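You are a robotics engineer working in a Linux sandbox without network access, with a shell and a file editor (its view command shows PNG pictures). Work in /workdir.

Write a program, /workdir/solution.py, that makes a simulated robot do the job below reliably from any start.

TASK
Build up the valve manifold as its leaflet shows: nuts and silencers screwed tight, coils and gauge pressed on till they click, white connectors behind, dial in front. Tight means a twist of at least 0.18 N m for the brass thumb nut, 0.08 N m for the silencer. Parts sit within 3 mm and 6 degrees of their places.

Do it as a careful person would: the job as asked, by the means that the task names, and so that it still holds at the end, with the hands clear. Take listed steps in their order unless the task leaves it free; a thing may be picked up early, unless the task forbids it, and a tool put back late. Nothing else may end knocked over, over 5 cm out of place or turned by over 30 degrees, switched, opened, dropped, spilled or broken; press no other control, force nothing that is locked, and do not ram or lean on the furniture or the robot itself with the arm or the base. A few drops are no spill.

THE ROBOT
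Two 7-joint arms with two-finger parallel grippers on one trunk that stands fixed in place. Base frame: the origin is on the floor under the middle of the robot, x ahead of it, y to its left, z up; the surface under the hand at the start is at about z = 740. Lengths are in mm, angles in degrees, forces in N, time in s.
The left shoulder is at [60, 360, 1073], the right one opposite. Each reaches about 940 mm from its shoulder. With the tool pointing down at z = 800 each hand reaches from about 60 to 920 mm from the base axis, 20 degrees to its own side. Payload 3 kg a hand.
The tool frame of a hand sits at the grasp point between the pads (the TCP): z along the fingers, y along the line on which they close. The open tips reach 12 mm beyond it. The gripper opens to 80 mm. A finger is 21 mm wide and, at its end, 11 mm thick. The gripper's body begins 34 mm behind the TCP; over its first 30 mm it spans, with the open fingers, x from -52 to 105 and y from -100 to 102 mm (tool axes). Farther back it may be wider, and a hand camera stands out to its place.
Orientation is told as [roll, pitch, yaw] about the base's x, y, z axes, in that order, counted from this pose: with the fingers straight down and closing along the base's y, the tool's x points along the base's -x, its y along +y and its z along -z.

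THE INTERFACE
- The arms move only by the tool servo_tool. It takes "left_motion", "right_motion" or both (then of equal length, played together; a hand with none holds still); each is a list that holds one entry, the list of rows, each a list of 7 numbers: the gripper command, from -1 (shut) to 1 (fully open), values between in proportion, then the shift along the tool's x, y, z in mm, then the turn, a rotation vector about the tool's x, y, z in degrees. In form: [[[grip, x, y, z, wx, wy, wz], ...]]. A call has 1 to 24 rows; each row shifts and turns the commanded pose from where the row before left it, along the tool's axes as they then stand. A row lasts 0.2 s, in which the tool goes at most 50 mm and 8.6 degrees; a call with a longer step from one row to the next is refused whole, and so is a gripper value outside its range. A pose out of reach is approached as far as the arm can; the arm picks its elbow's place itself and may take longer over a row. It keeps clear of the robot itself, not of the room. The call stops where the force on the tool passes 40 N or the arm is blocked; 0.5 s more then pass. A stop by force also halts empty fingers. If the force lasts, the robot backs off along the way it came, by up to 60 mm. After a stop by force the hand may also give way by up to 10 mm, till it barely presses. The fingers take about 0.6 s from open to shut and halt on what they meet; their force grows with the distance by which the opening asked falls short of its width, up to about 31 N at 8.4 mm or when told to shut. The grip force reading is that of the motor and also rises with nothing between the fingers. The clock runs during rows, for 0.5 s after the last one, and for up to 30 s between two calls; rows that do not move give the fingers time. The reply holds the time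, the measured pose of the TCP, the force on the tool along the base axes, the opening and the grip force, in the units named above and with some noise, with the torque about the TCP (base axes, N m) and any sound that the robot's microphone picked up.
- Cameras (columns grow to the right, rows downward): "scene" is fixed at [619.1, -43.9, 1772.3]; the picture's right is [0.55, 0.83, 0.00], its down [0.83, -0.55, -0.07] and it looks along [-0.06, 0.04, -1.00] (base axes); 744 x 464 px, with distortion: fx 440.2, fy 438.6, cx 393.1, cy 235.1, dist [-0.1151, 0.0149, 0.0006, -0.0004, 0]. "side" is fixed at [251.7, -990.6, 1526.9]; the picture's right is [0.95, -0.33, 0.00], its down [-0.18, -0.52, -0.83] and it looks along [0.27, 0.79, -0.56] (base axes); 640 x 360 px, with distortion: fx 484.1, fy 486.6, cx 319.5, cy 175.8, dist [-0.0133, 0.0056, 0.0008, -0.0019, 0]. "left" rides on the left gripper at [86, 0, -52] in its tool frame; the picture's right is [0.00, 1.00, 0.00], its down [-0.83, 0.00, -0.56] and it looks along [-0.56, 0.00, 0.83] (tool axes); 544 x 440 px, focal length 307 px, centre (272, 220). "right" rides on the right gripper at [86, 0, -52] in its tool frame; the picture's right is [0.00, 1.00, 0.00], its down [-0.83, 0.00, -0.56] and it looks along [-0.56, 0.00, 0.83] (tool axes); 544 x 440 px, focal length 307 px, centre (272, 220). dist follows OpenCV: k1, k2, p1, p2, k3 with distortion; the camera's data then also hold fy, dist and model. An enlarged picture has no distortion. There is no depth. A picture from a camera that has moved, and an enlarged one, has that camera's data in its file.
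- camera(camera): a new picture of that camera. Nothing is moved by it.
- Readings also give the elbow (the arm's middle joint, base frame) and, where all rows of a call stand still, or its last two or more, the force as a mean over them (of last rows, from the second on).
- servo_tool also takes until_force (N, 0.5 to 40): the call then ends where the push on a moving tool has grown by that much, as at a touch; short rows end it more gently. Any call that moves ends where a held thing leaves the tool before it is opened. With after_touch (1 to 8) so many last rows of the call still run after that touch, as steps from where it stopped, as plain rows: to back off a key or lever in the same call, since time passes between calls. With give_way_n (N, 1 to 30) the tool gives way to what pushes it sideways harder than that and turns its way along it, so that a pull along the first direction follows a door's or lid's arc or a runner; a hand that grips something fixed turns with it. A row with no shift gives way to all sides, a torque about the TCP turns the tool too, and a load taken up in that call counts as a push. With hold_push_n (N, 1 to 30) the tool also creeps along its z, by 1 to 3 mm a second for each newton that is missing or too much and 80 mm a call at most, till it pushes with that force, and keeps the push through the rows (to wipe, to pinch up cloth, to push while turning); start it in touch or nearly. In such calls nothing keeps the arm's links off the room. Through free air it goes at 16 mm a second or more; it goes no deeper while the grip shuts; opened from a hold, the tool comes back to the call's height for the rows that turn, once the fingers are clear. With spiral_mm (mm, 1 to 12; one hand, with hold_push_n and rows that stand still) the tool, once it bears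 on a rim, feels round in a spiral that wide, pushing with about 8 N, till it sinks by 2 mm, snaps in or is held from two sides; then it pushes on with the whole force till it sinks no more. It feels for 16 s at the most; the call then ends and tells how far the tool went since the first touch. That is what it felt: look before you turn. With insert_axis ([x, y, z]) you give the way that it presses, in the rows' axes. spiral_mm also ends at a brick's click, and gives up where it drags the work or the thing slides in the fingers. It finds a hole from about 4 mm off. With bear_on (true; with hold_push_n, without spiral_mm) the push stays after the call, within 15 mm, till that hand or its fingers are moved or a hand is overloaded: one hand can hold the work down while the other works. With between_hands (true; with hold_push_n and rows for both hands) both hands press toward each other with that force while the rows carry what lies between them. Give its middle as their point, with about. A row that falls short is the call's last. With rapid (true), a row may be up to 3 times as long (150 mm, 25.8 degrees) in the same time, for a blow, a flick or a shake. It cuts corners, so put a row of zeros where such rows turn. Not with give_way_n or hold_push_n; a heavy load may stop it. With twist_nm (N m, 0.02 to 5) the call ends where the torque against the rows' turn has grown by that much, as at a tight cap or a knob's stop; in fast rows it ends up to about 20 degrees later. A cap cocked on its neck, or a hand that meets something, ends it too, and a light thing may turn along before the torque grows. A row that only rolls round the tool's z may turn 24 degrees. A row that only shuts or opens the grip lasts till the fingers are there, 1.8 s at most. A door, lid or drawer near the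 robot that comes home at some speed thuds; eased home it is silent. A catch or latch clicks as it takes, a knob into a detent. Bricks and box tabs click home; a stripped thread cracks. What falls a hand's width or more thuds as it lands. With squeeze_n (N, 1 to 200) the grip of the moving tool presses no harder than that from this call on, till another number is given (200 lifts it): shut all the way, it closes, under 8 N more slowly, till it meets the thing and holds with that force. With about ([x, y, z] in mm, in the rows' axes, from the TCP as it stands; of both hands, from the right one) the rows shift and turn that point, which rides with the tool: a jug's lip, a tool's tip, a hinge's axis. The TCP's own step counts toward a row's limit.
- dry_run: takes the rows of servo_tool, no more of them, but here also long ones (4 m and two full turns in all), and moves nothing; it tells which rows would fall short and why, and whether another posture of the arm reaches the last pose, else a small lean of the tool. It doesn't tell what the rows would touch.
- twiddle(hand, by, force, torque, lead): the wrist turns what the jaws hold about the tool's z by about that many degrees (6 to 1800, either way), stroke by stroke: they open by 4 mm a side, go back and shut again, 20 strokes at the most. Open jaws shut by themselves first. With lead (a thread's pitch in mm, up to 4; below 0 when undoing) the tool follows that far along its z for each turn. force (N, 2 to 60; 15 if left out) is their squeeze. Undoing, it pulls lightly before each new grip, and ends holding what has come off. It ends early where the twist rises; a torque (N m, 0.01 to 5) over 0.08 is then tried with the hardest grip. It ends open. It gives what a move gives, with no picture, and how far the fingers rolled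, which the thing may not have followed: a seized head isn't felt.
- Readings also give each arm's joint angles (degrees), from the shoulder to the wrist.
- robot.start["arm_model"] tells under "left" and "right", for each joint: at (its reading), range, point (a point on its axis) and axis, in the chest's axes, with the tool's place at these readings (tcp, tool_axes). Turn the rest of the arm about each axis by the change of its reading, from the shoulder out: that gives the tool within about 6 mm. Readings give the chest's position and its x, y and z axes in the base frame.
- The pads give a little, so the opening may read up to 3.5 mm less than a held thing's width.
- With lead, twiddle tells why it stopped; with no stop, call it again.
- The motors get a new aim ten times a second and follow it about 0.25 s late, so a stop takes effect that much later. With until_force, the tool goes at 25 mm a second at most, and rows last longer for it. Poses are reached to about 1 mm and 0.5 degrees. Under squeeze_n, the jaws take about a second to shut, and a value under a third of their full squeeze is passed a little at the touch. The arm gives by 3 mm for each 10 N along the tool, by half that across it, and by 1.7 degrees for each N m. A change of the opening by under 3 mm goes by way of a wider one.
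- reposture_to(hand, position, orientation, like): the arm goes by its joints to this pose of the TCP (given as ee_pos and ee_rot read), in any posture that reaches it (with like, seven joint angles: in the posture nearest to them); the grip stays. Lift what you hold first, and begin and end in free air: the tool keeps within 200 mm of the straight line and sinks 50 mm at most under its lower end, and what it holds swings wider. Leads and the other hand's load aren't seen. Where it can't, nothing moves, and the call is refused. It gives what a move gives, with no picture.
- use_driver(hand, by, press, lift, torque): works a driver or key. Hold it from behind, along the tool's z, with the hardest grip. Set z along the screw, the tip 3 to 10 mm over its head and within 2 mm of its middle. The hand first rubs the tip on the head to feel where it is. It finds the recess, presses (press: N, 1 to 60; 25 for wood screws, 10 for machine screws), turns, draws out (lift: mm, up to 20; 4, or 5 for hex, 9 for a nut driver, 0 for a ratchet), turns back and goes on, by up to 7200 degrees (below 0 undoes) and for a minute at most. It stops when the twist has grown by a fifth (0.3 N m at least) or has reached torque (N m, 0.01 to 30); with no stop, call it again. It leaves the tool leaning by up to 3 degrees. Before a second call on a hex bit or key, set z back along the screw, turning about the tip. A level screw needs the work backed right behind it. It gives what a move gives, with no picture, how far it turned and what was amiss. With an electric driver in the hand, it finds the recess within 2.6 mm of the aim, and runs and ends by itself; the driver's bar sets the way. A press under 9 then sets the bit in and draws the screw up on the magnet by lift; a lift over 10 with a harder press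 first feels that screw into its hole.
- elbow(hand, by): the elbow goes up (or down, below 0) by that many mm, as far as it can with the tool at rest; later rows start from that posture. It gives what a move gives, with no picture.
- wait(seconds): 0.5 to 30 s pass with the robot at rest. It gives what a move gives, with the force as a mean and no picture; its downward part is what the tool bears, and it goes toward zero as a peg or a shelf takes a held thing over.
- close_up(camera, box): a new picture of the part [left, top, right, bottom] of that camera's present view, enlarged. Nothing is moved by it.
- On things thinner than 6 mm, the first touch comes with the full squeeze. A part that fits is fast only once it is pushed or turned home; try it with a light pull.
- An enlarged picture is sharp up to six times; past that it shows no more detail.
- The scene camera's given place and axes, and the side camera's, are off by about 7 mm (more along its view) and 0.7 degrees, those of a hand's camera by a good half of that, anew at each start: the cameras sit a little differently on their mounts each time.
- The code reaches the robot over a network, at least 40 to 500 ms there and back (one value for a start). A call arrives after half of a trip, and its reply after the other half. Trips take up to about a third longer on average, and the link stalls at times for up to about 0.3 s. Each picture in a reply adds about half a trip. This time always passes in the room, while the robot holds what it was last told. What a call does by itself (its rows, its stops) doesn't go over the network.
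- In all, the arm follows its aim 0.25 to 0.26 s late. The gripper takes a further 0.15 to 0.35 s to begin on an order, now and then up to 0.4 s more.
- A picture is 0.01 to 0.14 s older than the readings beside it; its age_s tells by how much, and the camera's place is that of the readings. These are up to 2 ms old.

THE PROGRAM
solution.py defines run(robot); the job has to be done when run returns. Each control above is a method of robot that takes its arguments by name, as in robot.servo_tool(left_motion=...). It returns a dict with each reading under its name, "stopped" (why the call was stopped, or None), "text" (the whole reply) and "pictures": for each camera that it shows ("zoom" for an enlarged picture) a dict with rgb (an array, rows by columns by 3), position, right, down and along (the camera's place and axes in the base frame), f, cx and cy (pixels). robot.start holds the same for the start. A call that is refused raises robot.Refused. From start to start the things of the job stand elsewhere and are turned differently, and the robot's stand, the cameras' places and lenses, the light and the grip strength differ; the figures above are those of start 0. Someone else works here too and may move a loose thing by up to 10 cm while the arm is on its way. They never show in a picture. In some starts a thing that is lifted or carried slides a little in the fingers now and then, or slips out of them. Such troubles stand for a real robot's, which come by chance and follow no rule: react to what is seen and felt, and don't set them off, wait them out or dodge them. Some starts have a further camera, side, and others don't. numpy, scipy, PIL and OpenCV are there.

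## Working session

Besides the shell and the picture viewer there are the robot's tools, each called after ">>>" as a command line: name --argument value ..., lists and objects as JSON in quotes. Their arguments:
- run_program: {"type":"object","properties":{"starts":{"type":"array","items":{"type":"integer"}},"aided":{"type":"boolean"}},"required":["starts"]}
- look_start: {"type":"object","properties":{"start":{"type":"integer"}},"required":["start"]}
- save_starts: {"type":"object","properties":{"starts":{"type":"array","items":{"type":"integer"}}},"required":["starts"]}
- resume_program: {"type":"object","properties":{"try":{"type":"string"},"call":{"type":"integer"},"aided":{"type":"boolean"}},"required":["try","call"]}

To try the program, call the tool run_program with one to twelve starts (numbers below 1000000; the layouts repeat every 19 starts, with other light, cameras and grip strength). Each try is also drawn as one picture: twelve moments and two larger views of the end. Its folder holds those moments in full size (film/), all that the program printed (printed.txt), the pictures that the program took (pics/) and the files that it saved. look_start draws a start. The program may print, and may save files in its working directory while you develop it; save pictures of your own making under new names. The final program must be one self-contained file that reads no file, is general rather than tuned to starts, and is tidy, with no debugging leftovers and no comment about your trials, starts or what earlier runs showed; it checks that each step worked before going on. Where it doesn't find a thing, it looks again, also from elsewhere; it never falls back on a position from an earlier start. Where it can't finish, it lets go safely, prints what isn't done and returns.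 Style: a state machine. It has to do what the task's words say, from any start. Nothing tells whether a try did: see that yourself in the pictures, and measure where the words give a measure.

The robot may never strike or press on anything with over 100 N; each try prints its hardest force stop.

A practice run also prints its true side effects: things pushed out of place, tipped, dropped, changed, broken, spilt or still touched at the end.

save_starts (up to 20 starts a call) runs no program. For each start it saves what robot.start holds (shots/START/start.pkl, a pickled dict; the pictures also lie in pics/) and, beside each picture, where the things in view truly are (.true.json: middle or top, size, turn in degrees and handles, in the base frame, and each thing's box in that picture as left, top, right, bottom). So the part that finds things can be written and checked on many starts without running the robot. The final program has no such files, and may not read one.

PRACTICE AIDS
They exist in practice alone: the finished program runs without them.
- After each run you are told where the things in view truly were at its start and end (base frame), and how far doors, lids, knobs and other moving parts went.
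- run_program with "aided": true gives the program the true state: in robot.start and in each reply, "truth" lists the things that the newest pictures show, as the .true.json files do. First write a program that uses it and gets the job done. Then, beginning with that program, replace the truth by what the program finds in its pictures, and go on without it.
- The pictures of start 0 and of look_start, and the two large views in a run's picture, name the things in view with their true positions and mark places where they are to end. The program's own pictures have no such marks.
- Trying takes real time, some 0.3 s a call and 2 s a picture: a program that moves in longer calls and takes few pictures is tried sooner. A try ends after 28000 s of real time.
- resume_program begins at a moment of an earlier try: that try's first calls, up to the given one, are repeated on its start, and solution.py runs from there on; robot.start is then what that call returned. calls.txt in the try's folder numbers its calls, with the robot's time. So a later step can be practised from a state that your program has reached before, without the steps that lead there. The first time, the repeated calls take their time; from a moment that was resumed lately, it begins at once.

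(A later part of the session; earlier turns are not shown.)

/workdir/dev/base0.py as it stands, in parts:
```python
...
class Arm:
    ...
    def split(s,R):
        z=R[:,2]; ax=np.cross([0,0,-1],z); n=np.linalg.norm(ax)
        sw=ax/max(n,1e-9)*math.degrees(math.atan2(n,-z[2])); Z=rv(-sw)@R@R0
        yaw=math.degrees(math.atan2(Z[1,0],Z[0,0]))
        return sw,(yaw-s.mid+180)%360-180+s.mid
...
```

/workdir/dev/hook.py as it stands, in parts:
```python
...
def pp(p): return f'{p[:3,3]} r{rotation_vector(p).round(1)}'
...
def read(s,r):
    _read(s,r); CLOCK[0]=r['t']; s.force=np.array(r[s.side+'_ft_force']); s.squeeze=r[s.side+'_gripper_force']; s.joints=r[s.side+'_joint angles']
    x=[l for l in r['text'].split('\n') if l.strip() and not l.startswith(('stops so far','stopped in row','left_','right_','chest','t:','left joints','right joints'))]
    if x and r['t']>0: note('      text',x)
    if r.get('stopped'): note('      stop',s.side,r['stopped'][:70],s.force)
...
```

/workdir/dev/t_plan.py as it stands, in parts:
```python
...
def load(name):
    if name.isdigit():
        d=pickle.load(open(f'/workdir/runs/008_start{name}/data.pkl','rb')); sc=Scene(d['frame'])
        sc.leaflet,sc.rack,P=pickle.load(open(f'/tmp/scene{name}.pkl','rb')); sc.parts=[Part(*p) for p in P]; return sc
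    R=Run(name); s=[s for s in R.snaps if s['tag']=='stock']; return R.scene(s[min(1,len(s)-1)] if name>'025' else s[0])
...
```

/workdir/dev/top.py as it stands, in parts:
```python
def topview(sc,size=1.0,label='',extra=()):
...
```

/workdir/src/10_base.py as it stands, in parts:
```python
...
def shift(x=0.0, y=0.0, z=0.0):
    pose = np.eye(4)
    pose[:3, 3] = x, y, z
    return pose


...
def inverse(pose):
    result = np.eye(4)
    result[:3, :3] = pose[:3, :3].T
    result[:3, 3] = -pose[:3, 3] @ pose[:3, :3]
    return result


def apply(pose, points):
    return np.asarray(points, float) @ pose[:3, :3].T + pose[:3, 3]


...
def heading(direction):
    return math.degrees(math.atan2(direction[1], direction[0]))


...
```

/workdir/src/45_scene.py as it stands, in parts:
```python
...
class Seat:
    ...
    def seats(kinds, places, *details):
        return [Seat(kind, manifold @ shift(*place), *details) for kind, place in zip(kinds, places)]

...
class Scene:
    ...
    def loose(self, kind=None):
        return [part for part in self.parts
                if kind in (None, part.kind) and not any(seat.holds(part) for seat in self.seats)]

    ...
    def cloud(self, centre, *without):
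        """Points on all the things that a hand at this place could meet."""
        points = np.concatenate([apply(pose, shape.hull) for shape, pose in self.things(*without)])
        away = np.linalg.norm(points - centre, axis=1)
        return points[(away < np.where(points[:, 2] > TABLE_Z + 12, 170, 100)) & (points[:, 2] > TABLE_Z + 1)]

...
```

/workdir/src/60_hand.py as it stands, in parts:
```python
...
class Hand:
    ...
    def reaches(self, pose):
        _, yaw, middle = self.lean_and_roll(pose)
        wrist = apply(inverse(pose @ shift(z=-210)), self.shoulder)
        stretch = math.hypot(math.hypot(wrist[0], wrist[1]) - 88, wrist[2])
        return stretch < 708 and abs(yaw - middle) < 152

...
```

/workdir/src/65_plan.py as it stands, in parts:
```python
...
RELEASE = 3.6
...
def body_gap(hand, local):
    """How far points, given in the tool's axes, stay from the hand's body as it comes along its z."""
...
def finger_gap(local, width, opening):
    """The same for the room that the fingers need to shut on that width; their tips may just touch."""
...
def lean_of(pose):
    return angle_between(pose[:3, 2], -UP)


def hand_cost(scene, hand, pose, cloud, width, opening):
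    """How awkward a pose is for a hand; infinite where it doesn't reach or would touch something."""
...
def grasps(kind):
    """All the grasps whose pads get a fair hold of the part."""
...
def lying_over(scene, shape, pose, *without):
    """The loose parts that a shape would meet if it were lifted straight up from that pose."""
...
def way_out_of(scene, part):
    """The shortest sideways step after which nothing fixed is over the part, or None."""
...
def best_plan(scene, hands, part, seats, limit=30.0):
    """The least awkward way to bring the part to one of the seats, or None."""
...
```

```bash
cd /workdir; cat src/70_job.py; cat dev/t_plan.py dev/env.py dev/lg.sh dev/v.py dev/ed.py dev/top.py
```

```text
# ---------------------------------------------------------------- the job

MOST_SETBACKS = 12
CLICK_FORCE = 24.0
# Yaw, pitch, distance and sideways offset of the pictures of the ports, for the left hand.
PORT_LOOKS = [(0, 25, 190, 85), (0, 10, 190, -85), (0, 20, 150, 0), (15, -15, 140, 0), (-90, 10, 160, 0), (-150, 0, 160, 0)]
# Place over the manifold and pitch of the pictures of the whole bench, for the left hand.
BENCH_LOOKS = [(0, 80, 10), (100, 80, 0), (110, 240, 0), (0, 240, 10)]
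# The width across a screwed part, and the height over its seat at which the TCP turns it.
TURNING_HOLDS = {"nut": (25.4, 20.5), "silencer": (21.8, 37.0)}
THREAD_PITCH, NEAR_GAP, LEVEL_SLACK = 1.0, 1.0, 100.0


class Job:
    """A state machine: each state is a method that does one step, checks it and returns the next state."""

    def __init__(self, robot):
        self.robot = robot
        self.hands = [Hand(robot, side) for side in ("right", "left")]
        self.hand = self.hands[0]
        self.scene, self.is_calibrated = Scene(shift(630, 0, TABLE_Z + MANIFOLD_HEIGHT)), False
        self.seat = self.part = self.plan = self.held = self.focus = self.stroke_ends = None
        self.surveys = self.attempts = self.turning_left = 0
        self.setbacks = collections.Counter()

    def run(self):
        state = self.locate
        while state:
            try:
                state = state()
            except (Trouble, self.robot.Refused) as trouble:
                print(f"{state.__name__}: {trouble}")
                state = None if state == self.finish else self.recover

    # ------------------------------------------------------------ moves that several states share

    def go(self, hand, goal, grip=None):
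        """Takes a hand over the parts to a raised pose, with the other one out of its way."""
        other = self.hands[hand is self.hands[0]]
        for mover, pose in ((other, other.park), (hand, goal)):
            if mover is hand or distance(mover.aim, pose) > 10:
                self.hand = mover
                self.back_off()
                mover.grip = mover.grip if grip is None else grip
                mover.move(*route(self.scene, mover, pose), step=25 if len(mover.load) else 40)

    def back_off(self):
        """Takes the hand up from among the parts: an empty one first along its fingers."""
        hand = self.hand
        if distance(hand.raised(hand.aim), hand.aim) > 6:
            hand.feel(shift(z=25) @ hand.aim if len(hand.load) else hand.aim @ shift(z=-BACK), 12, 5)
            hand.move(hand.raised(hand.aim), step=20)

    def come_down(self, hand, pose, opening):
        """Brings the fingers along their z to just before a pose among the parts."""
        back, near = pose @ shift(z=-BACK), pose @ shift(z=-7)
        self.go(hand, hand.raised(back), opening)
        if not hand.can_follow([back, pose]):
            raise Trouble(f"the {hand.side} hand can't take that pose")
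        hand.move(back, step=15)
        hand.settle(back)
        if hand.feel(near, 4, 5):
            raise Trouble("the fingers met something on their way down")
        hand.settle(near)

    def observe(self, hand, pose, comes_first):
        """Corrects the scene from two pictures of the part: from the given pose and from another side."""
        part = self.part
        self.focus = part.centre
        aside = viewpoint(self.scene, hand, apply(part.pose, part.shape.skin[::7]), self.scene.things(part), [pose], 200)
        views = []
        for place in (pose, aside) if comes_first else (aside, pose):
            self.go(hand, place, WIDE_OPEN)
            views.append(hand.look(part.centre, 2 * part.shape.radius + 60))
        review(self.scene, views, part)
        if part not in self.scene.parts:
            raise Trouble(f"the {part.kind} is not where it was expected")

    def count_setback(self):
        """Tells whether there have been too many of them over the present seat."""
        self.setbacks[self.seat] += 1
        return self.setbacks[self.seat] > MOST_SETBACKS

    # ------------------------------------------------------------ finding things

    def locate(self):
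        for aside, hand in itertools.product((0, 220), self.hands):
            middle = vec(630, aside * hand.outward, TABLE_Z + MANIFOLD_HEIGHT)
            self.go(hand, hand.facing(middle, 330, tool_down(0, 12)))
            score, manifold = match_manifold(hand.look(), shift(*middle), (130, 200), np.arange(-20, 20.1, 1.5))
            if score > 3:
                self.scene = Scene(manifold)
                return self.calibrate
        raise Trouble("the manifold is not in sight")

    def calibrate(self):
        """Measures the manifold, and on its ports how the hands' cameras are mounted."""
        manifold, sightings = self.scene.manifold, []
        for hand in self.hands:
            middle, known = manifold[:3, 3], len(sightings)
            for yaw, pitch, away, aside in PORT_LOOKS:
                pose = hand.raised(hand.facing(middle + (0, aside * hand.outward, 0), away, tool_down(yaw * hand.outward, pitch)))
                if hand.reaches(pose):
                    self.go(hand, pose)
                    view = hand.look(middle, 150)
                    ports = port_pixels(view, match_manifold(view, manifold, (20, 20), np.arange(-3, 3.1))[1])
                    sightings += [(view, ports)] * (len(ports) >= 6)
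            if len(sightings) < known + 3:
                raise Trouble("the manifold's ports don't show")
            manifold, misfit = adjust(sightings, manifold)
            if misfit > 0.4:
                raise Trouble("the pictures of the manifold disagree")
        self.scene, self.is_calibrated = Scene(manifold), True
        return self.survey

    def survey(self):
        """Looks over the whole bench; each later time from other places."""
        scene, views = self.scene, []
        for hand in sorted(self.hands, key=lambda hand: hand is not self.hand):
            for x, y, pitch in BENCH_LOOKS:
                change = RANDOM.uniform(-1, 1, 3) * (40, 50, 45) * (self.surveys > 0)
                place = apply(scene.manifold, (x + change[0], y * hand.outward + change[1], 218))
                pose = placed(tool_down(change[2], pitch), place)
                while not is_clear(scene, hand, pose, 20) and pose[0, 3] > 400:
                    pose = shift(-10) @ pose
                self.go(hand, pose, WIDE_OPEN)
                views.append(hand.look())
            hand.lens.gain = colour_gain(views[-len(BENCH_LOOKS)], scene.manifold)
        leaflet = find_leaflet(scene.manifold, views)
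        scene.leaflet = scene.leaflet if leaflet is None else leaflet
        take_stock(scene, views)
        self.surveys += 1
        if self.surveys > 1 or scene.rack is None:
            return self.choose
        self.focus = apply(scene.rack, (-20, -50, 0))
        return self.search

    def search(self):
        """Looks from three sides at a crowded place, or one where something went amiss."""
        focus, self.focus = vec(*self.focus[:2], TABLE_Z + 10), None
        hand = min(self.hands, key=lambda hand: np.linalg.norm(hand.shoulder - focus) - 80 * (hand is self.hand))
        around = focus + plane_grid(*[np.arange(-90, 91, 30)] * 2).reshape(-1, 3)
        views = []
        for _ in range(3):
            self.go(hand, viewpoint(self.scene, hand, around, (), [view.tool for view in views], 240), WIDE_OPEN)
            views.append(hand.look())
        take_stock(self.scene, views)
        return self.choose

    # ------------------------------------------------------------ moving a part

    def choose(self):
        """Picks the leaflet's first open step, and the way to go about it."""
        scene, self.plan = self.scene, None
        self.seat = scene.next_seat()
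        if self.seat is None:
            return self.inspect
        if self.count_setback():
            return self.finish
        self.part = scene.occupant(self.seat)
        if self.part:
            return self.start_screwing if self.seat.torque else self.press
        if self.seat.kind == "coil":
            armatures = [apply(part.pose, (ARMATURE_X, 0, 24)) for part in scene.parts if part.kind.endswith("valve")]
            self.seat.pose[:2, 3] = min(armatures, key=lambda point: np.linalg.norm(point - self.seat.pose[:3, 3]))[:2]
        parts = scene.loose(self.seat.kind)
        if not parts:
            return self.survey
        self.plan = next_plan(scene, self.hands, self.seat)
        if self.plan is None:
            self.focus = parts[self.setbacks[self.seat] % len(parts)].centre
            return self.search
        return self.approach

    def approach(self):
        """Measures the part from close by, and fits the grasp to that."""
        hand, self.part, known = self.plan.hand, self.plan.part, len(self.scene.parts)
        self.observe(hand, hand.raised(self.plan.pick @ shift(z=-BACK)), False)
        if len(self.scene.parts) < known and self.setbacks[self.seat] < 2:
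            return self.search
        if isinstance(self.plan, Slide):
            self.plan = best_slide(self.scene, [hand], self.part, ways=[self.plan.way / SLIP[self.part.kind]])
            return self.slide if self.plan else self.choose
        self.plan = best_plan(self.scene, [hand], self.part, [self.plan.seat], self.plan.cost + 4)
        return self.grasp if self.plan else self.choose

    def slide(self):
        """Draws a flat part along the table with the shut fingertips."""
        plan, hand = self.plan, self.plan.hand
        self.come_down(hand, plan.pick, 0)
        if not hand.feel(shift(z=-6) @ plan.pick, 4, 1.5):
            raise Trouble(f"the fingertips missed the {plan.part.kind}")
        hand.play(hand.rows([shift(z=-1.6) @ hand.aim]))
        hand.feel(shift(*plan.way) @ hand.aim, 10, 3)
        self.focus = plan.part.centre + plan.way / 2
        plan.part.pose = shift(*(hand.pose - plan.pick)[:2, 3] / SLIP[plan.part.kind]) @ plan.part.pose
        return self.search

    def grasp(self):
        plan, hand = self.plan, self.plan.hand
        self.come_down(hand, plan.pick, plan.grasp.opening)
        hand.feel(plan.pick @ shift(z=0.8), 3, 1.5)
        if apply(inverse(plan.pick), hand.pose[:3, 3])[2] < -2.5:
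            raise Trouble(f"the fingers did not get round the {plan.part.kind}")
        hand.set_grip(0, squeeze_n=200)
        if not hand.holds(plan.grasp.width):
            raise Trouble(f"the fingers missed the {plan.part.kind}")
        miss = inverse(hand.pose) @ plan.pick
        self.held = shift(miss[0, 3], 0, miss[2, 3]) @ turn(y=rotation_vector(miss)[1]) @ inverse(plan.grasp.pose)
        self.scene.parts.remove(plan.part)
        return self.carry

    def carry(self):
        plan, hand = self.plan, self.plan.hand
        hand.load, self.attempts = apply(self.held, plan.part.shape.corners), 0
        for step in (plan.way_out + UP, 12 * UP):
            if hand.feel(shift(*step) @ hand.aim, 10, 3):
                self.held = None
                raise Trouble(f"the {plan.part.kind} did not come along")
        self.go(hand, hand.raised(plan.target @ inverse(self.held)))
        return self.let_go if plan.seat.is_spare else self.line_up

    def line_up(self):
        """Brings the part over its seat, and sees there how it sits in the fingers."""
        plan, hand, shape = self.plan, self.plan.hand, self.plan.part.shape
        self.attempts += 1
        above = shift(z=plan.seat.entry + 8) @ plan.target @ inverse(self.held)
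        if hand.feel(above, 4, 5):
            hand.feel(shift(z=12) @ hand.aim, 8, 4)
        if not hand.holds(plan.grasp.width):
            raise Trouble(f"the {plan.part.kind} slipped")
        view = hand.look(apply(hand.pose @ self.held, shape.centre), 2 * shape.radius + 30)
        seen = fit_held(shape, view.tool @ self.held, view, plan.grasp.contact)
        if seen.agreement < 0.6 * shape.least_agreement or self.attempts > 3:
            raise Trouble(f"the {plan.part.kind} can't be lined up")
        self.held = inverse(view.tool) @ seen.pose
        goal = shift(z=plan.seat.drop + 2.5) @ plan.target @ inverse(self.held)
        cloud = self.scene.cloud(plan.target[:3, 3])
        if twist(goal, above) > 5 and hand_cost(self.scene, hand, goal, cloud, plan.grasp.width, plan.grasp.width) == math.inf:
            raise Trouble(f"the {plan.part.kind} has turned too far in the fingers")
        return self.insert

    def insert(self):
        """Lowers the part by feel; where it rests on a rim, rubs it round in growing circles."""
        plan, hand, seat = self.plan, self.plan.hand, self.plan.seat
        goal = plan.target @ inverse(self.held)
        entry = shift(z=seat.entry) @ goal
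        hand.sounds, seat.passes_done = "", 0
        hand.feel(entry, 4, 4)
        hand.settle(entry)
        for radius in (0, 1.0, 1.6, 2.3, 3.0):
            if radius:
                hand.rub([apply(turn(z=angle), (radius, 0, 0)) for angle in range(0, 361, 30)] + [(0, 0)] * 2, 3)
            hand.feel(shift(z=-1.5) @ goal, 4, 1.5)
            if seat.height(hand.pose @ self.held) < seat.caught:
                break
        else:
            return self.line_up
        if "press" in seat.passes:
            hand.feel(shift(z=-CLICK_FORCE / 2) @ hand.aim, CLICK_FORCE, 1)
            seat.passes_done = int(self.has_clicked())
        return self.release

    def release(self):
        plan, hand = self.plan, self.plan.hand
        plan.part.pose = plan.target
        if plan.seat.torque:
            plan.part.pose = shift(z=plan.seat.drop) @ plan.target
        hand.set_grip(plan.grasp.width + RELEASE)
        hand.load, self.held = NO_LOAD, None
        self.scene.parts.append(plan.part)
        return self.check

    def check(self):
        """Sees where the part has come to rest."""
        self.back_off()
        self.observe(self.hand, self.hand.aim, True)
        if self.seat.passes_done and self.seat.height(self.part.pose) > 2.2:
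            self.seat.passes_done -= 1
        return self.choose

    # ------------------------------------------------------------ fastening

    def has_clicked(self):
        return bool(re.search("snap|click", self.hand.sounds))

    def press(self):
        """Presses a part home with the shut fingertips."""
        top = apply(self.part.pose, self.part.shape.corners)[:, 2].max()
        position = vec(*self.part.pose[:2, 3], top + TIP)
        hand, first, last = free_yaws(self.scene, self.hands, self.part, shift(z=-3)[:3, 3] + position, 0, 0)
        pose = placed(tool_down(np.clip(0, last, first)), position)
        self.come_down(hand, pose, 0)
        hand.sounds = ""
        hand.feel(shift(z=-25) @ pose, 32, 1)
        self.seat.passes_done = int(self.has_clicked())
        return self.check

    def start_screwing(self):
        width, height = TURNING_HOLDS[self.seat.kind]
        position = apply(self.seat.pose, (0, 0, height))
        hand, *yaws = free_yaws(self.scene, self.hands, self.part, position, width, width + 6)
        last_height = NEAR_GAP if self.seat.passes_left[0] == "near" else -2.0
        self.turning_left = 360 * (self.seat.height(self.part.pose) - last_height) / THREAD_PITCH
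        self.stroke_ends, hand.sounds = yaws, ""
        pose = placed(tool_down(yaws[0]), position)
        self.come_down(hand, pose, width + 6)
        if hand.feel(pose, 4, 2):
            raise Trouble(f"the fingers did not get round the {self.seat.kind}")
        return self.stroke

    def unwind(self):
        """Opens the fingers and rolls them back to the start of a stroke."""
        hand, (width, height) = self.hand, TURNING_HOLDS[self.seat.kind]
        hand.set_grip(width + 6)
        hand.roll(hand.lean_and_roll(hand.pose)[1] - self.stroke_ends[0])
        hand.settle(placed(tool_down(self.stroke_ends[0]), apply(self.seat.pose, (0, 0, height))))

    def take_hold(self, squeeze):
        self.hand.set_grip(0, squeeze_n=squeeze)
        if not self.hand.holds(TURNING_HOLDS[self.seat.kind][0]):
            raise Trouble(f"the fingers missed the {self.seat.kind}")

    def stroke(self):
        """Runs the part down its thread with a light grip, till it meets what it clamps."""
        task = self.seat.passes_left[0]
        if self.turning_left <= 0:
            if task == "near":
                return self.end_pass
            raise Trouble(f"the {self.seat.kind} does not come home")
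        sweep = min(self.stroke_ends[0] - self.stroke_ends[1], self.turning_left)
        self.turning_left -= sweep
        self.unwind()
        self.take_hold(12)
        if not self.hand.roll(sweep, twist_nm=0.08):
            return self.stroke
        return self.tighten if task == "tighten" else self.slacken

    def slacken(self):
        """Turns a nut back a little, so that the other one can pull the bar level."""
        self.unwind()
        angle = min(LEVEL_SLACK, self.stroke_ends[0] - self.stroke_ends[1])
        self.hand.roll(angle)
        self.take_hold(200)
        self.hand.roll(-angle)
        return self.end_pass

    def tighten(self):
        """Turns on in small steps with a firm grip till the twist is enough."""
        hand, seat = self.hand, self.seat
        self.unwind()
        idle = hand.mean_torque()
        self.take_hold(200)
        for _ in range(15):
            hand.roll(2)
            if "crack" in hand.sounds:
                self.setbacks[seat] = MOST_SETBACKS
                raise Trouble(f"the thread of the {seat.kind} cracked")
            if hand.torque - idle > 0.6 * seat.torque and hand.mean_torque() - idle > seat.torque:
                return self.end_pass
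        return self.stroke

    def end_pass(self):
        self.hand.set_grip(self.hand.opening + 6)
        self.part.pose = self.seat.pose.copy()
        self.seat.passes_done += 1
        return self.check

    # ------------------------------------------------------------ setbacks and the end

    def recover(self):
        """Decides what to do after a step that failed."""
        if self.plan:
            self.scene.shunned.append(self.plan.pick)
        is_loaded, self.held = self.held is not None and self.hand.opening > 1, None
        if self.count_setback() and self.setbacks[self.seat] > MOST_SETBACKS + 3:
            return self.finish
        return self.put_back if is_loaded else self.let_go

    def put_back(self):
        self.go(self.hand, self.hand.raised(shift(z=30) @ self.plan.pick))
        return self.let_go

    def let_go(self):
        """Lowers what the hand may hold till it rests, opens the fingers and withdraws."""
        hand = self.hand
        if len(hand.load):
            self.focus = hand.pose[:3, 3]
            if hand.opening > 1:
                hand.feel(shift(z=TABLE_Z - hand.outline(hand.aim)[:, 2].min() - 3) @ hand.aim, 3, 3)
        if hand.grip == 0:
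            hand.set_grip(hand.opening + 5)
        hand.load, self.held = NO_LOAD, None
        self.back_off()
        if not self.is_calibrated:
            return self.locate
        return self.survey if self.focus is None else self.search

    def inspect(self):
        """Looks the finished work over once more."""
        for y in (100, 0, -130):
            points = apply(self.scene.manifold, plane_grid([-20, 20], [y - 50, y, y + 50], 30).reshape(-1, 3))
            views = []
            for _ in range(2):
                self.go(self.hand, viewpoint(self.scene, self.hand, points, (), [view.tool for view in views], 200))
                views.append(self.hand.look())
            review(self.scene, views)
        return self.choose if self.scene.open_seats() else self.finish

    def finish(self):
        for seat in self.scene.open_seats():
            place = apply(inverse(self.scene.manifold), seat.pose[:3, 3]).round()
            print(f"not done: the {seat.kind} at {place} on the manifold")
        if not self.scene.open_seats():
            print("the manifold is built up")
        self.go(self.hand, self.hand.park, WIDE_OPEN)


def run(robot):
    Job(robot).run()
exec(open('/workdir/dev/env.py').read()); exec(open('/workdir/dev/top.py').read())
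H=[FakeHand('right'),FakeHand('left')]
def load(name):
    if name.isdigit():
        d=pickle.load(open(f'/workdir/runs/008_start{name}/data.pkl','rb')); sc=Scene(d['frame'])
        sc.leaflet,sc.rack,P=pickle.load(open(f'/tmp/scene{name}.pkl','rb')); sc.parts=[Part(*p) for p in P]; return sc
    R=Run(name); s=[s for s in R.snaps if s['tag']=='stock']; return R.scene(s[min(1,len(s)-1)] if name>'025' else s[0])
for st in sys.argv[1:]:
    sc=load(st); F=sc.manifold; out=[]; T=time.time()
    for i in range(40):
        seat=sc.next_seat()
        if not seat: break
        t0=time.time()
        if sc.occupant(seat):
            if seat.torque: w,h=TURNING_HOLDS[seat.kind]; x=free_yaws(sc,H,sc.occupant(seat),apply(seat.pose,(0,0,h)),w,w+6); out.append(f'[{round(x[1]-x[2])}]') if x[1]-x[2]<270 else 0
            seat.passes_done+=1; continue
        if not sc.loose(seat.kind): out.append('MISSING '+seat.kind); sc.parts.append(Part(seat.kind,seat.pose.copy())); continue
        p=next_plan(sc,H,seat)
        if not p: out.append('NO PLAN '+seat.kind); sc.loose(seat.kind)[0].pose=seat.pose.copy(); continue
        t1=time.time(); h=p.hand; B=h.raised(p.pick@shift(z=-BACK)); A=viewpoint(sc,h,apply(p.part.pose,p.part.shape.skin[::7]),sc.things(p.part),[B],200)
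        h.aim=h.park; route(sc,h,A); h.aim=A; route(sc,h,B)
        if isinstance(p,Slide):
            w=p.way/SLIP[p.part.kind]; out.append(f'SLIDE {p.part.kind} {w[:2].round()} lean {lean_of(p.pick):.0f} ({t1-t0:.0f}s)'); fl=p.part.shape.resting(turn(z=heading(p.part.pose[:3,0])),p.part.centre+w)
            p.part.pose=fl if sc.gaps(apply(fl,p.part.shape.skin),p.part).min()>0 else shift(*w)@p.part.pose; continue
        h.load=apply(inverse(p.grasp.pose),p.part.shape.corners); h.aim=h.raised(p.pick); route(sc,h,h.raised(p.target@p.grasp.pose)); h.load=NO_LOAD
        if p.cost>5 or p.seat is not seat: out.append(f"{'' if p.seat is seat else 'ASIDE '}{p.part.kind} {p.cost:.1f} w{p.grasp.width:.0f}/{p.grasp.opening:.0f} lean {lean_of(p.pick):.0f},{lean_of(p.target@p.grasp.pose):.0f} ({t1-t0:.0f}s)")
        p.part.pose=p.target
    print(st,f'{time.time()-T:.0f}s:',' | '.join(out),flush=True)
import pickle,time,glob,json,os,sys
for f in sorted(glob.glob('/workdir/src/*.py')): exec(compile(open(f).read(),f,'exec'))
np.set_printoptions(precision=2,suppress=True,linewidth=200)
def pp(p): return f'{p[:3,3]} r{rotation_vector(p).round(1)}'
def unpack(d,lens):
    v=View.__new__(View); v.__dict__.update(d); v.lens=lens; v.maps={}
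    if 'jpg' in d: v.rgb=cv2.imdecode(d['jpg'],1)[:,:,::-1].copy()
    v.size=vec(*v.rgb.shape[1::-1]); return v
def loadrun(path):
    d=pickle.load(open(path,'rb')); L={}
    for s,m in d['mounts'].items(): L[s]=Lens(); L[s].mount=m
    for k in ('survey','close','cal'): d[k]=[unpack(x,L[s]) for s,x in d.get(k,[])]
    d['lens']=L; return d
class FakeHand(Hand):
    def __init__(s,side,shoulder=None,lens=None):
        s.side=side; s.outward=1 if side=='left' else -1; s.shoulder=vec(60,360*s.outward,1073) if shoulder is None else shoulder
        s.balls=BODY_BALLS*(1,s.outward,1); s.load=NO_LOAD; s.lens=lens or Lens(); s.aim=s.park=placed(tool_down(),(450,400*s.outward,1000))
class Run:
    def __init__(s,name):
        s.d=d=pickle.load(open(f'/workdir/runs/{name}/data.pkl','rb')); s.L={}
        for k,m in d['mounts'].items(): s.L[k]=Lens(); s.L[k].mount=m; s.L[k].gain=d['gains'][k]
        s.F=d['frame']; s.snaps=d['snaps']; s.hands=[FakeHand(k,d['shoulders'][k],s.L[k]) for k in('right','left')]; s.cache={}
    def view(s,n):
        if n not in s.cache: x=s.d['views'][n]; s.cache[n]=unpack(x,s.L[x['side']])
        return s.cache[n]
    def snap(s,n,tag=None): return [x for x in s.snaps if n in x['views'] and tag in(None,x['tag'])][-1]
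    def scene(s,x):
        sc=Scene(s.F); sc.rack=x['rack']; sc.leaflet=x['leaflet']; sc.parts=[Part(k,p) for k,p in x['parts']]
        for q,f in zip(sc.seats,x.get('done',[])): q.passes_done=f
        return sc
def draw(im,view,shape,pose,others=(),col=None,sc=1):
    e=Edges(shape,pose,view,others,1.2)
    if not e.count: return
    uv=(view.project(apply(pose,shape.points[e.index]))+.5)*sc-.5
    for (u,v),s in zip(uv,e.support()):
        cv2.circle(im,(int(u*16),int(v*16)),14,col or ((0,255,0) if s>.3 else (255,0,255)),-1,cv2.LINE_AA,4)
def crop(im,view,P,span,size=320,sc=1):
    u,v=view.project(P)*sc; r=span/2*view.scale(P)*sc; k=size/2/r
    return cv2.warpAffine(im,np.array([[k,0,size/2-u*k],[0,k,size/2-v*k]]),(size,size),flags=cv2.INTER_CUBIC)
def shot(view,items,P,span,size=320,label='',others=()):
    sc=max(1,size/(span*view.scale(P))); im=cv2.resize(view.rgb,None,fx=sc,fy=sc,interpolation=cv2.INTER_CUBIC)
    for s,p in items: draw(im,view,s,p,others,sc=sc)
    im=np.ascontiguousarray(crop(im,view,P,span,size,sc)[::-1,::-1]); cv2.putText(im,label,(3,13),0,.45,(255,255,0),1); return im
def sheet(ims,cols,f='/tmp/a.png'):
    ims=list(ims); ims+=[ims[0]*0]*(-len(ims)%cols)
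    cv2.imwrite(f,np.vstack([np.hstack(ims[i:i+cols]) for i in range(0,len(ims),cols)])[:,:,::-1])
KIND={'valve gasket':'gasket','blanking block':'block','clamp bar':'bar','solenoid coil':'coil','brass thumb nut':'nut'}
def truepose(t):
    k=KIND.get(t['name'],t['name']); s=SHAPES[k]
    return k,shift(*t['centre'])@turn(z=t.get('yaw',-90)+90)@shift(*-s.centre)
#!/bin/sh
# lg.sh run from to
grep -v '^ *$' /workdir/runs/$1/log.txt | grep -v '  text \|  stop ' | awk -v a=${2:-0} -v b=${3:-99999} '$1>=a && $1<=b' | grep -v '^ *[0-9.]* \(choose\|approach\|grasp\|carry\|line_up\|insert\|release\|check\|recover\|let_go\)$' | tr -s ' ' | cut -c1-${W:-190}
exec(open('/workdir/dev/env.py').read())
# usage: v.py run span x y z(rel) views...
R=Run(sys.argv[1]); span=float(sys.argv[2]); P=apply(R.F,[float(a) for a in sys.argv[3:6]])
ns=[int(a) for a in sys.argv[6:]]
size=int(os.environ.get('S',400))
ims=[]
for n in ns:
    v=R.view(n); items=[]
    if os.environ.get('D'):
        items=R.scene(R.snap(n)).things()[1:]
    ims.append(shot(v,items,P,span,size,str(n)))
sheet(ims,min(len(ims),int(os.environ.get('C',3))))
def sub(f,a,b,n=1):
    p='/workdir/src/'+f if not f.startswith('dev/') else '/workdir/'+f; s=open(p).read()
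    assert s.count(a)>=1,('missing',f,a[:60]); assert n==0 or s.count(a)==n,('count',f,s.count(a),a[:60])
    open(p,'w').write(s.replace(a,b))
def between(f,a,b,new):
    p='/workdir/src/'+f; s=open(p).read(); i=s.index(a); j=s.index(b,i) if b else len(s)
    open(p,'w').write(s[:i]+new+s[j:])
def topview(sc,size=1.0,label='',extra=()):
    W,H=int(680*size),int(400*size); im=np.full((H,W,3),225,np.uint8)
    def px(P): q=apply(inverse(sc.manifold),P); return np.stack([(320-q[...,1])*size,(275-q[...,0])*size],-1)
    C=dict(steel=(140,140,150),black=(30,30,30),white=(255,255,255),orange=(235,100,30),red=(200,20,20),blue=(30,80,200),yellow=(230,200,20),green=(30,140,50),brass=(180,140,30))
    items=[(apply(p,s.corners)[:,2].max(),s,p) for sh,p in sc.things() for s in sh.solids]
    for z,s,p in sorted(items,key=lambda t:t[0]):
        h=cv2.convexHull((px(apply(p,s.corners))*16).astype(np.int32)); cv2.fillConvexPoly(im,h,C[s.colour],cv2.LINE_AA,4); cv2.polylines(im,[h],True,(0,0,0),1,cv2.LINE_AA,4)
    a,b=px(apply(sc.leaflet,[(0,-275,0),(0,240,0)])).astype(int); cv2.line(im,tuple(a),tuple(b),(0,0,255),2)
    for P in extra: cv2.polylines(im,[cv2.convexHull(px(P).astype(np.int32))],True,(255,0,255),1)
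    for p in sc.parts:
        t=min(angle_between(r@p.pose[:3,:3].T,UP) for r in p.shape.rests[:1]); z=apply(p.pose,p.shape.corners)[:,2].min()-TABLE_Z
        if p.kind in('gasket','bar'): t=min(t,180-t)
        if t>4 or 1.5<z<9: cv2.putText(im,f'{t:.0f}/{z:.0f}',tuple(px(p.centre).astype(int)),0,.4,(0,0,200),1)
    cv2.putText(im,label,(3,15),0,.55,(0,0,0),1); return im
```

```bash
cd /workdir; export OMP_NUM_THREADS=1; cat > dev/t_plan2.py <<'E'
exec(open('/workdir/dev/t_plan.py').read().split('for st in sys.argv')[0].replace("T=time",""))
import cProfile,pstats
sc=load(sys.argv[1]); cv2.imwrite('/tmp/top.png',topview(sc,1.5)[:,:,::-1])
F=sc.manifold
for p in sc.parts: print(p.kind,pp(inverse(F)@p.pose))
print('rack',pp(inverse(F)@sc.rack),'leaflet',pp(inverse(F)@sc.leaflet))
E
python dev/t_plan2.py 14; cp /tmp/top.png /tmp/top14.png; python dev/t_plan2.py 5;  python - <<'E'
import cv2,numpy as np
cv2.imwrite('/tmp/a.png',np.vstack([cv2.imread('/tmp/top14.png'),cv2.imread('/tmp/top.png')]))
E
sed -i "s/out.append(f'SLIDE/say(f'SLIDE/; s/out.append(f\"{''/say(f\"{''/; s/out.append('NO PLAN/say('NO PLAN/" dev/t_plan.py; sed -i "s/^for st in sys.argv\[1:\]:/def say(x): out.append(x); print('   ',x,flush=True)\nfor st in sys.argv[1:]:/" dev/t_plan.py
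nohup python dev/t_plan.py 5 > /tmp/p5.txt 2>&1 &
```

```text
blue valve [ 163.32 -271.39  -32.53] r[-0.  -0.  -9.2]
yellow valve [ 152.62 -211.76  -32.54] r[ 0.  -0.   6.3]
red valve [ 178.75 -144.88  -32.51] r[-0.  0.  2.]
block [ 46.12 259.94 -32.49] r[ 0.   0.  73.4]
gasket [ -8.39 265.75 -32.49] r[ 0.  -0.  99.5]
gasket [ 46.02 141.78 -32.51] r[-0.  -0.  88.6]
gasket [-55.15 204.59 -32.5 ] r[ 0.  -0.  -2.1]
gasket [188.13 109.51 -21.96] r[   6.5   21.5 -147.1]
nut [ 83.17 158.15 -32.52] r[  -0.    -0.  -107.3]
nut [ -10.8  -218.19  -32.51] r[   0.     0.  -141.5]
coil [  88.7  -234.37  -32.52] r[-0.  -0.  -1.4]
coil [  61.75 -190.16  -32.51] r[-0.  -0.  32.7]
coil [  83.76 -108.61  -32.47] r[-0.   0.  86.6]
gauge [169.12  13.08 -12.51] r[-0.   0.   0.7]
silencer [168.91 -46.45 -12.63] r[ 0.  -0.  89.9]
silencer [169.17 -98.57 -12.72] r[ -0.   -0.  -90.3]
bar [-66.43 209.56 -28.61] r[  -2.3   -0.1 -173.7]
rack [168.94 -46.52 -12.64] r[ 0.1 -0.  -0.1] leaflet [234.   0. -32.] r[-0. 18. -0.]
blue valve [ 192.55 -277.11  -32.53] r[-0.  -0.   2.8]
yellow valve [ 65.59 -86.97 -32.57] r[-0.   0.  -1.2]
red valve [ 169.31 -182.85  -32.53] r[ -0.   -0.  149.9]
block [ 72.72 -20.1  -32.57] r[ 0.   0.  18.7]
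gasket [ 18.3  278.53 -32.52] r[-0.   0.  80.2]
gasket [107.69 189.56 -28.39] r[ 2.3  9.3 61.5]
gasket [ 91.1  146.54 -24.27] r[-2.3 15.2 -7.9]
gasket [206.65 131.54 -30.38] r[ -7.3   9.4 -81.2]
nut [  41.32 -220.53  -32.51] r[  0.    0.  -62.3]
nut [ 15.76 214.53 -32.52] r[ -0.    0.  129.4]
coil [  72.16 -151.43  -32.52] r[-0.   0.   8.6]
coil [ -13.43 -230.09  -32.52] r[-0.  -0.  21.7]
coil [ 108.66 -195.42  -32.52] r[   0.    -0.  -163.8]
gauge [169.84  13.31 -12.53] r[-0.  -0.   1.6]
silencer [170.1  -46.83 -12.6 ] r[-0.  -0.  -0.2]
silencer [ 214.91 -121.04  -22.65] r[ -18.7 -117.2  119.1]
bar [ 77.63 182.82 -32.53] r[   0.    0. -174.]
rack [170.02 -46.16 -12.6 ] r[ 0.1 -0.   0. ] leaflet [236.   0. -32.] r[-0. 18.  0.]
```

View /tmp/a.png

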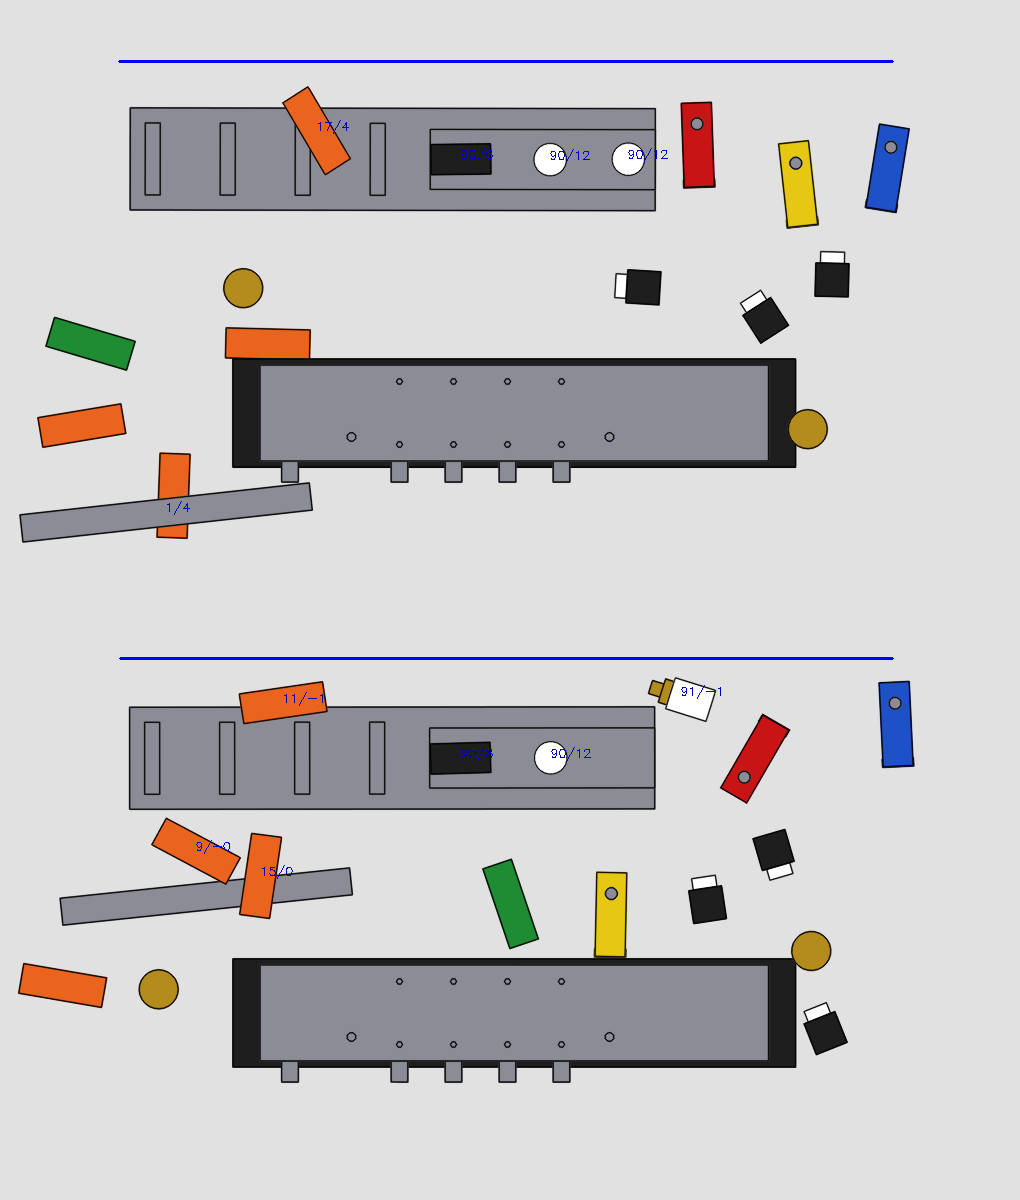

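```bash
cd /workdir; export OMP_NUM_THREADS=1; cat > /tmp/g.py <<'E'
exec(open('/workdir/dev/t_plan.py').read().split('def say')[0])
for st in ['14','7','021_start9']:
    sc=load(st); F=sc.manifold
    for seat in sc.seats[:14]:
        sc.loose(seat.kind)[0].pose=seat.pose.copy(); seat.passes_done=len(seat.passes)
    seat=sc.seats[14]; part=sc.loose('gauge')[0]
    print(st,F[:3,3],heading(F[:3,0]),'leaflet',(inverse(F)@sc.leaflet)[:3,3],'wayout',way_out_of(sc,part), 'covers',lying_over(sc,part.shape,part.pose,part),lying_over(sc,part.shape,seat.pose))
    near=sc.cloud(part.centre,part); far=sc.cloud(seat.pose[:3,3],part)
    res=[]
    for g in grasps('gauge'):
        p=part.pose@g.pose
        if lean_of(p)>56: continue
        for h in H:
            a=hand_cost(sc,h,p,near,g.width,g.opening); b=hand_cost(sc,h,seat.pose@g.pose,far,g.width,g.width+RELEASE)
            c=hand_cost(sc,h,shift(z=15)@p,near,g.width,g.width)
            res.append((g.cost+a+b,g.cost,a,b,c,h.side,g.width,g.opening,pp(g.pose),round(lean_of(p)),h.reaches(p)))
    res.sort(key=lambda r:r[0]); 
    for r in res[:3]: print('  ',np.round(r[:5],1),r[5:])
    print('  finite picks',sum(r[2]<99 for r in res),'places',sum(r[3]<99 for r in res),len(res))
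    print(best_plan(sc,H,part,[seat]) is not None)
E
python /tmp/g.py; cat /tmp/p5.txt
```

```text
14 [659.93 -48.06 772.51] -0.08404341858213783 leaflet [234.   0. -32.] wayout [0. 0. 0.] covers [] []
   [inf 0.2 inf inf inf] ('right', 20, 30, '[ -0.   -11.91  39.44] r[-95.8  95.8  47.3]', 52, False)
   [inf 0.2 inf inf inf] ('left', 20, 30, '[ -0.   -11.91  39.44] r[-95.8  95.8  47.3]', 52, False)
   [inf 1.2 inf inf inf] ('right', 20, 24, '[ -0.   -11.91  39.44] r[-95.8  95.8  47.3]', 52, False)
  finite picks 188 places 308 1448
False
7 [610.01 -97.93 772.23] -0.04207345990760384 leaflet [232.   0. -32.] wayout [0. 0. 0.] covers [] []
   [1.  0.9 0.  0.1 0. ] ('right', 40, 50, '[ 3.   0.  34.3] r[  0. 180.   0.]', 1, True)
   [1.  0.9 0.  0.1 0. ] ('right', 40, 50, '[ 3.   0.  38.3] r[  0. 180.   0.]', 1, True)
   [1.1 1.  0.  0.1 0. ] ('right', 40, 50, '[ 6.   0.  34.3] r[  0. 180.   0.]', 1, True)
  finite picks 276 places 422 1448
True
021_start9 [609.74 -97.89 772.24] 0.09298089695175225 leaflet [234.   0. -32.] wayout [0. 0. 0.] covers [] []
   [1.3 1.  0.1 0.2 0.1] ('right', 40, 50, '[ 5.31  0.   35.57] r[  0.  172.5   0. ]', 8, True)
   [1.6 1.2 0.1 0.2 0.1] ('right', 40, 50, '[ 4.78  0.   39.57] r[  0.  172.5   0. ]', 8, True)
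   [2.3 2.  0.1 0.2 0.1] ('right', 40, 44, '[ 5.31  0.   35.57] r[  0.  172.5   0. ]', 8, True)
  finite picks 294 places 422 1448
True
    SLIDE gasket [13. -8.] lean 25 (12s)
    SLIDE gasket [ 0. 15.] lean 25 (24s)
```

```bash
cd /workdir; export OMP_NUM_THREADS=1; cat >> /tmp/g.py <<'E'
    if st=='14':
        pk=[r for r in res if r[2]<99]; pk.sort(key=lambda r:r[1]+r[2])
        for r in pk[:14]: print('  ',np.round(r[:5],1),r[5:])
        for g in grasps('gauge'):
            if pp(g.pose)==pk[0][8] and g.opening==pk[0][7]:
                pose=seat.pose@g.pose; l=apply(inverse(pose),far); print('place',[h.reaches(pose) for h in H],finger_gap(l,g.width,g.width+RELEASE),[body_gap(h,l) for h in H])
        break
E
python /tmp/g.py; cat /tmp/p5.txt
```

```text
14 [659.93 -48.06 772.51] -0.08404341858213783 leaflet [234.   0. -32.] wayout [0. 0. 0.] covers [] []
   [inf 0.2 inf inf inf] ('right', 20, 30, '[ -0.   -11.91  39.44] r[-95.8  95.8  47.3]', 52, False)
   [inf 0.2 inf inf inf] ('left', 20, 30, '[ -0.   -11.91  39.44] r[-95.8  95.8  47.3]', 52, False)
   [inf 1.2 inf inf inf] ('right', 20, 24, '[ -0.   -11.91  39.44] r[-95.8  95.8  47.3]', 52, False)
  finite picks 188 places 308 1448
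False
   [inf 0.9 0.4 inf 0.4] ('right', 40, 50, '[-1.69  0.   36.61] r[  0. 165.   0.]', 15, True)
   [inf 0.9 0.4 inf 0.4] ('right', 40, 50, '[ 1.31  0.   36.61] r[  0. 165.   0.]', 15, True)
   [inf 0.9 0.4 inf 0.4] ('right', 40, 50, '[-4.69  0.   36.61] r[  0. 165.   0.]', 15, True)
   [inf 1.  0.4 inf 0.4] ('right', 40, 50, '[-7.69  0.   36.61] r[  0. 165.   0.]', 15, True)
   [inf 1.1 0.4 inf 0.4] ('right', 40, 50, '[-2.76  0.   40.61] r[  0. 165.   0.]', 15, True)
   [inf 1.2 0.4 inf 0.4] ('right', 40, 50, '[ 0.24  0.   40.61] r[  0. 165.   0.]', 15, True)
   [inf 0.9 0.8 inf 0.8] ('right', 40, 50, '[ 0.06  0.   37.4 ] r[  0.  157.5   0. ]', 22, True)
   [inf 1.  0.8 inf 0.8] ('right', 40, 50, '[ 3.06  0.   37.4 ] r[  0.  157.5   0. ]', 22, True)
   [inf 1.5 0.4 inf 0.4] ('right', 40, 50, '[-5.76  0.   40.61] r[  0. 165.   0.]', 15, True)
   [inf 0.9 1.  inf 0.8] ('right', 40, 50, '[-2.94  0.   37.4 ] r[  0.  157.5   0. ]', 22, True)
   [inf 0.9 1.2 inf 1.2] ('right', 40, 50, '[-1.69  0.   36.61] r[178.5   0.   23.5]', 15, True)
   [inf 0.9 1.2 inf 1.2] ('right', 40, 50, '[ 1.31  0.   36.61] r[178.5   0.   23.5]', 15, True)
   [inf 0.9 1.2 inf 1.2] ('right', 40, 50, '[-4.69  0.   36.61] r[178.5   0.   23.5]', 15, True)
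   [inf 1.4 0.8 inf 0.8] ('right', 40, 50, '[-1.6  0.  41.4] r[  0.  157.5   0. ]', 22, True)
place [True, True] -4.60730487273247 [np.float64(11.920924483376666), np.float64(7.200372761584276)]
    SLIDE gasket [13. -8.] lean 25 (12s)
    SLIDE gasket [ 0. 15.] lean 25 (24s)
    SLIDE gasket [ -0. -15.] lean 25 (24s)
```

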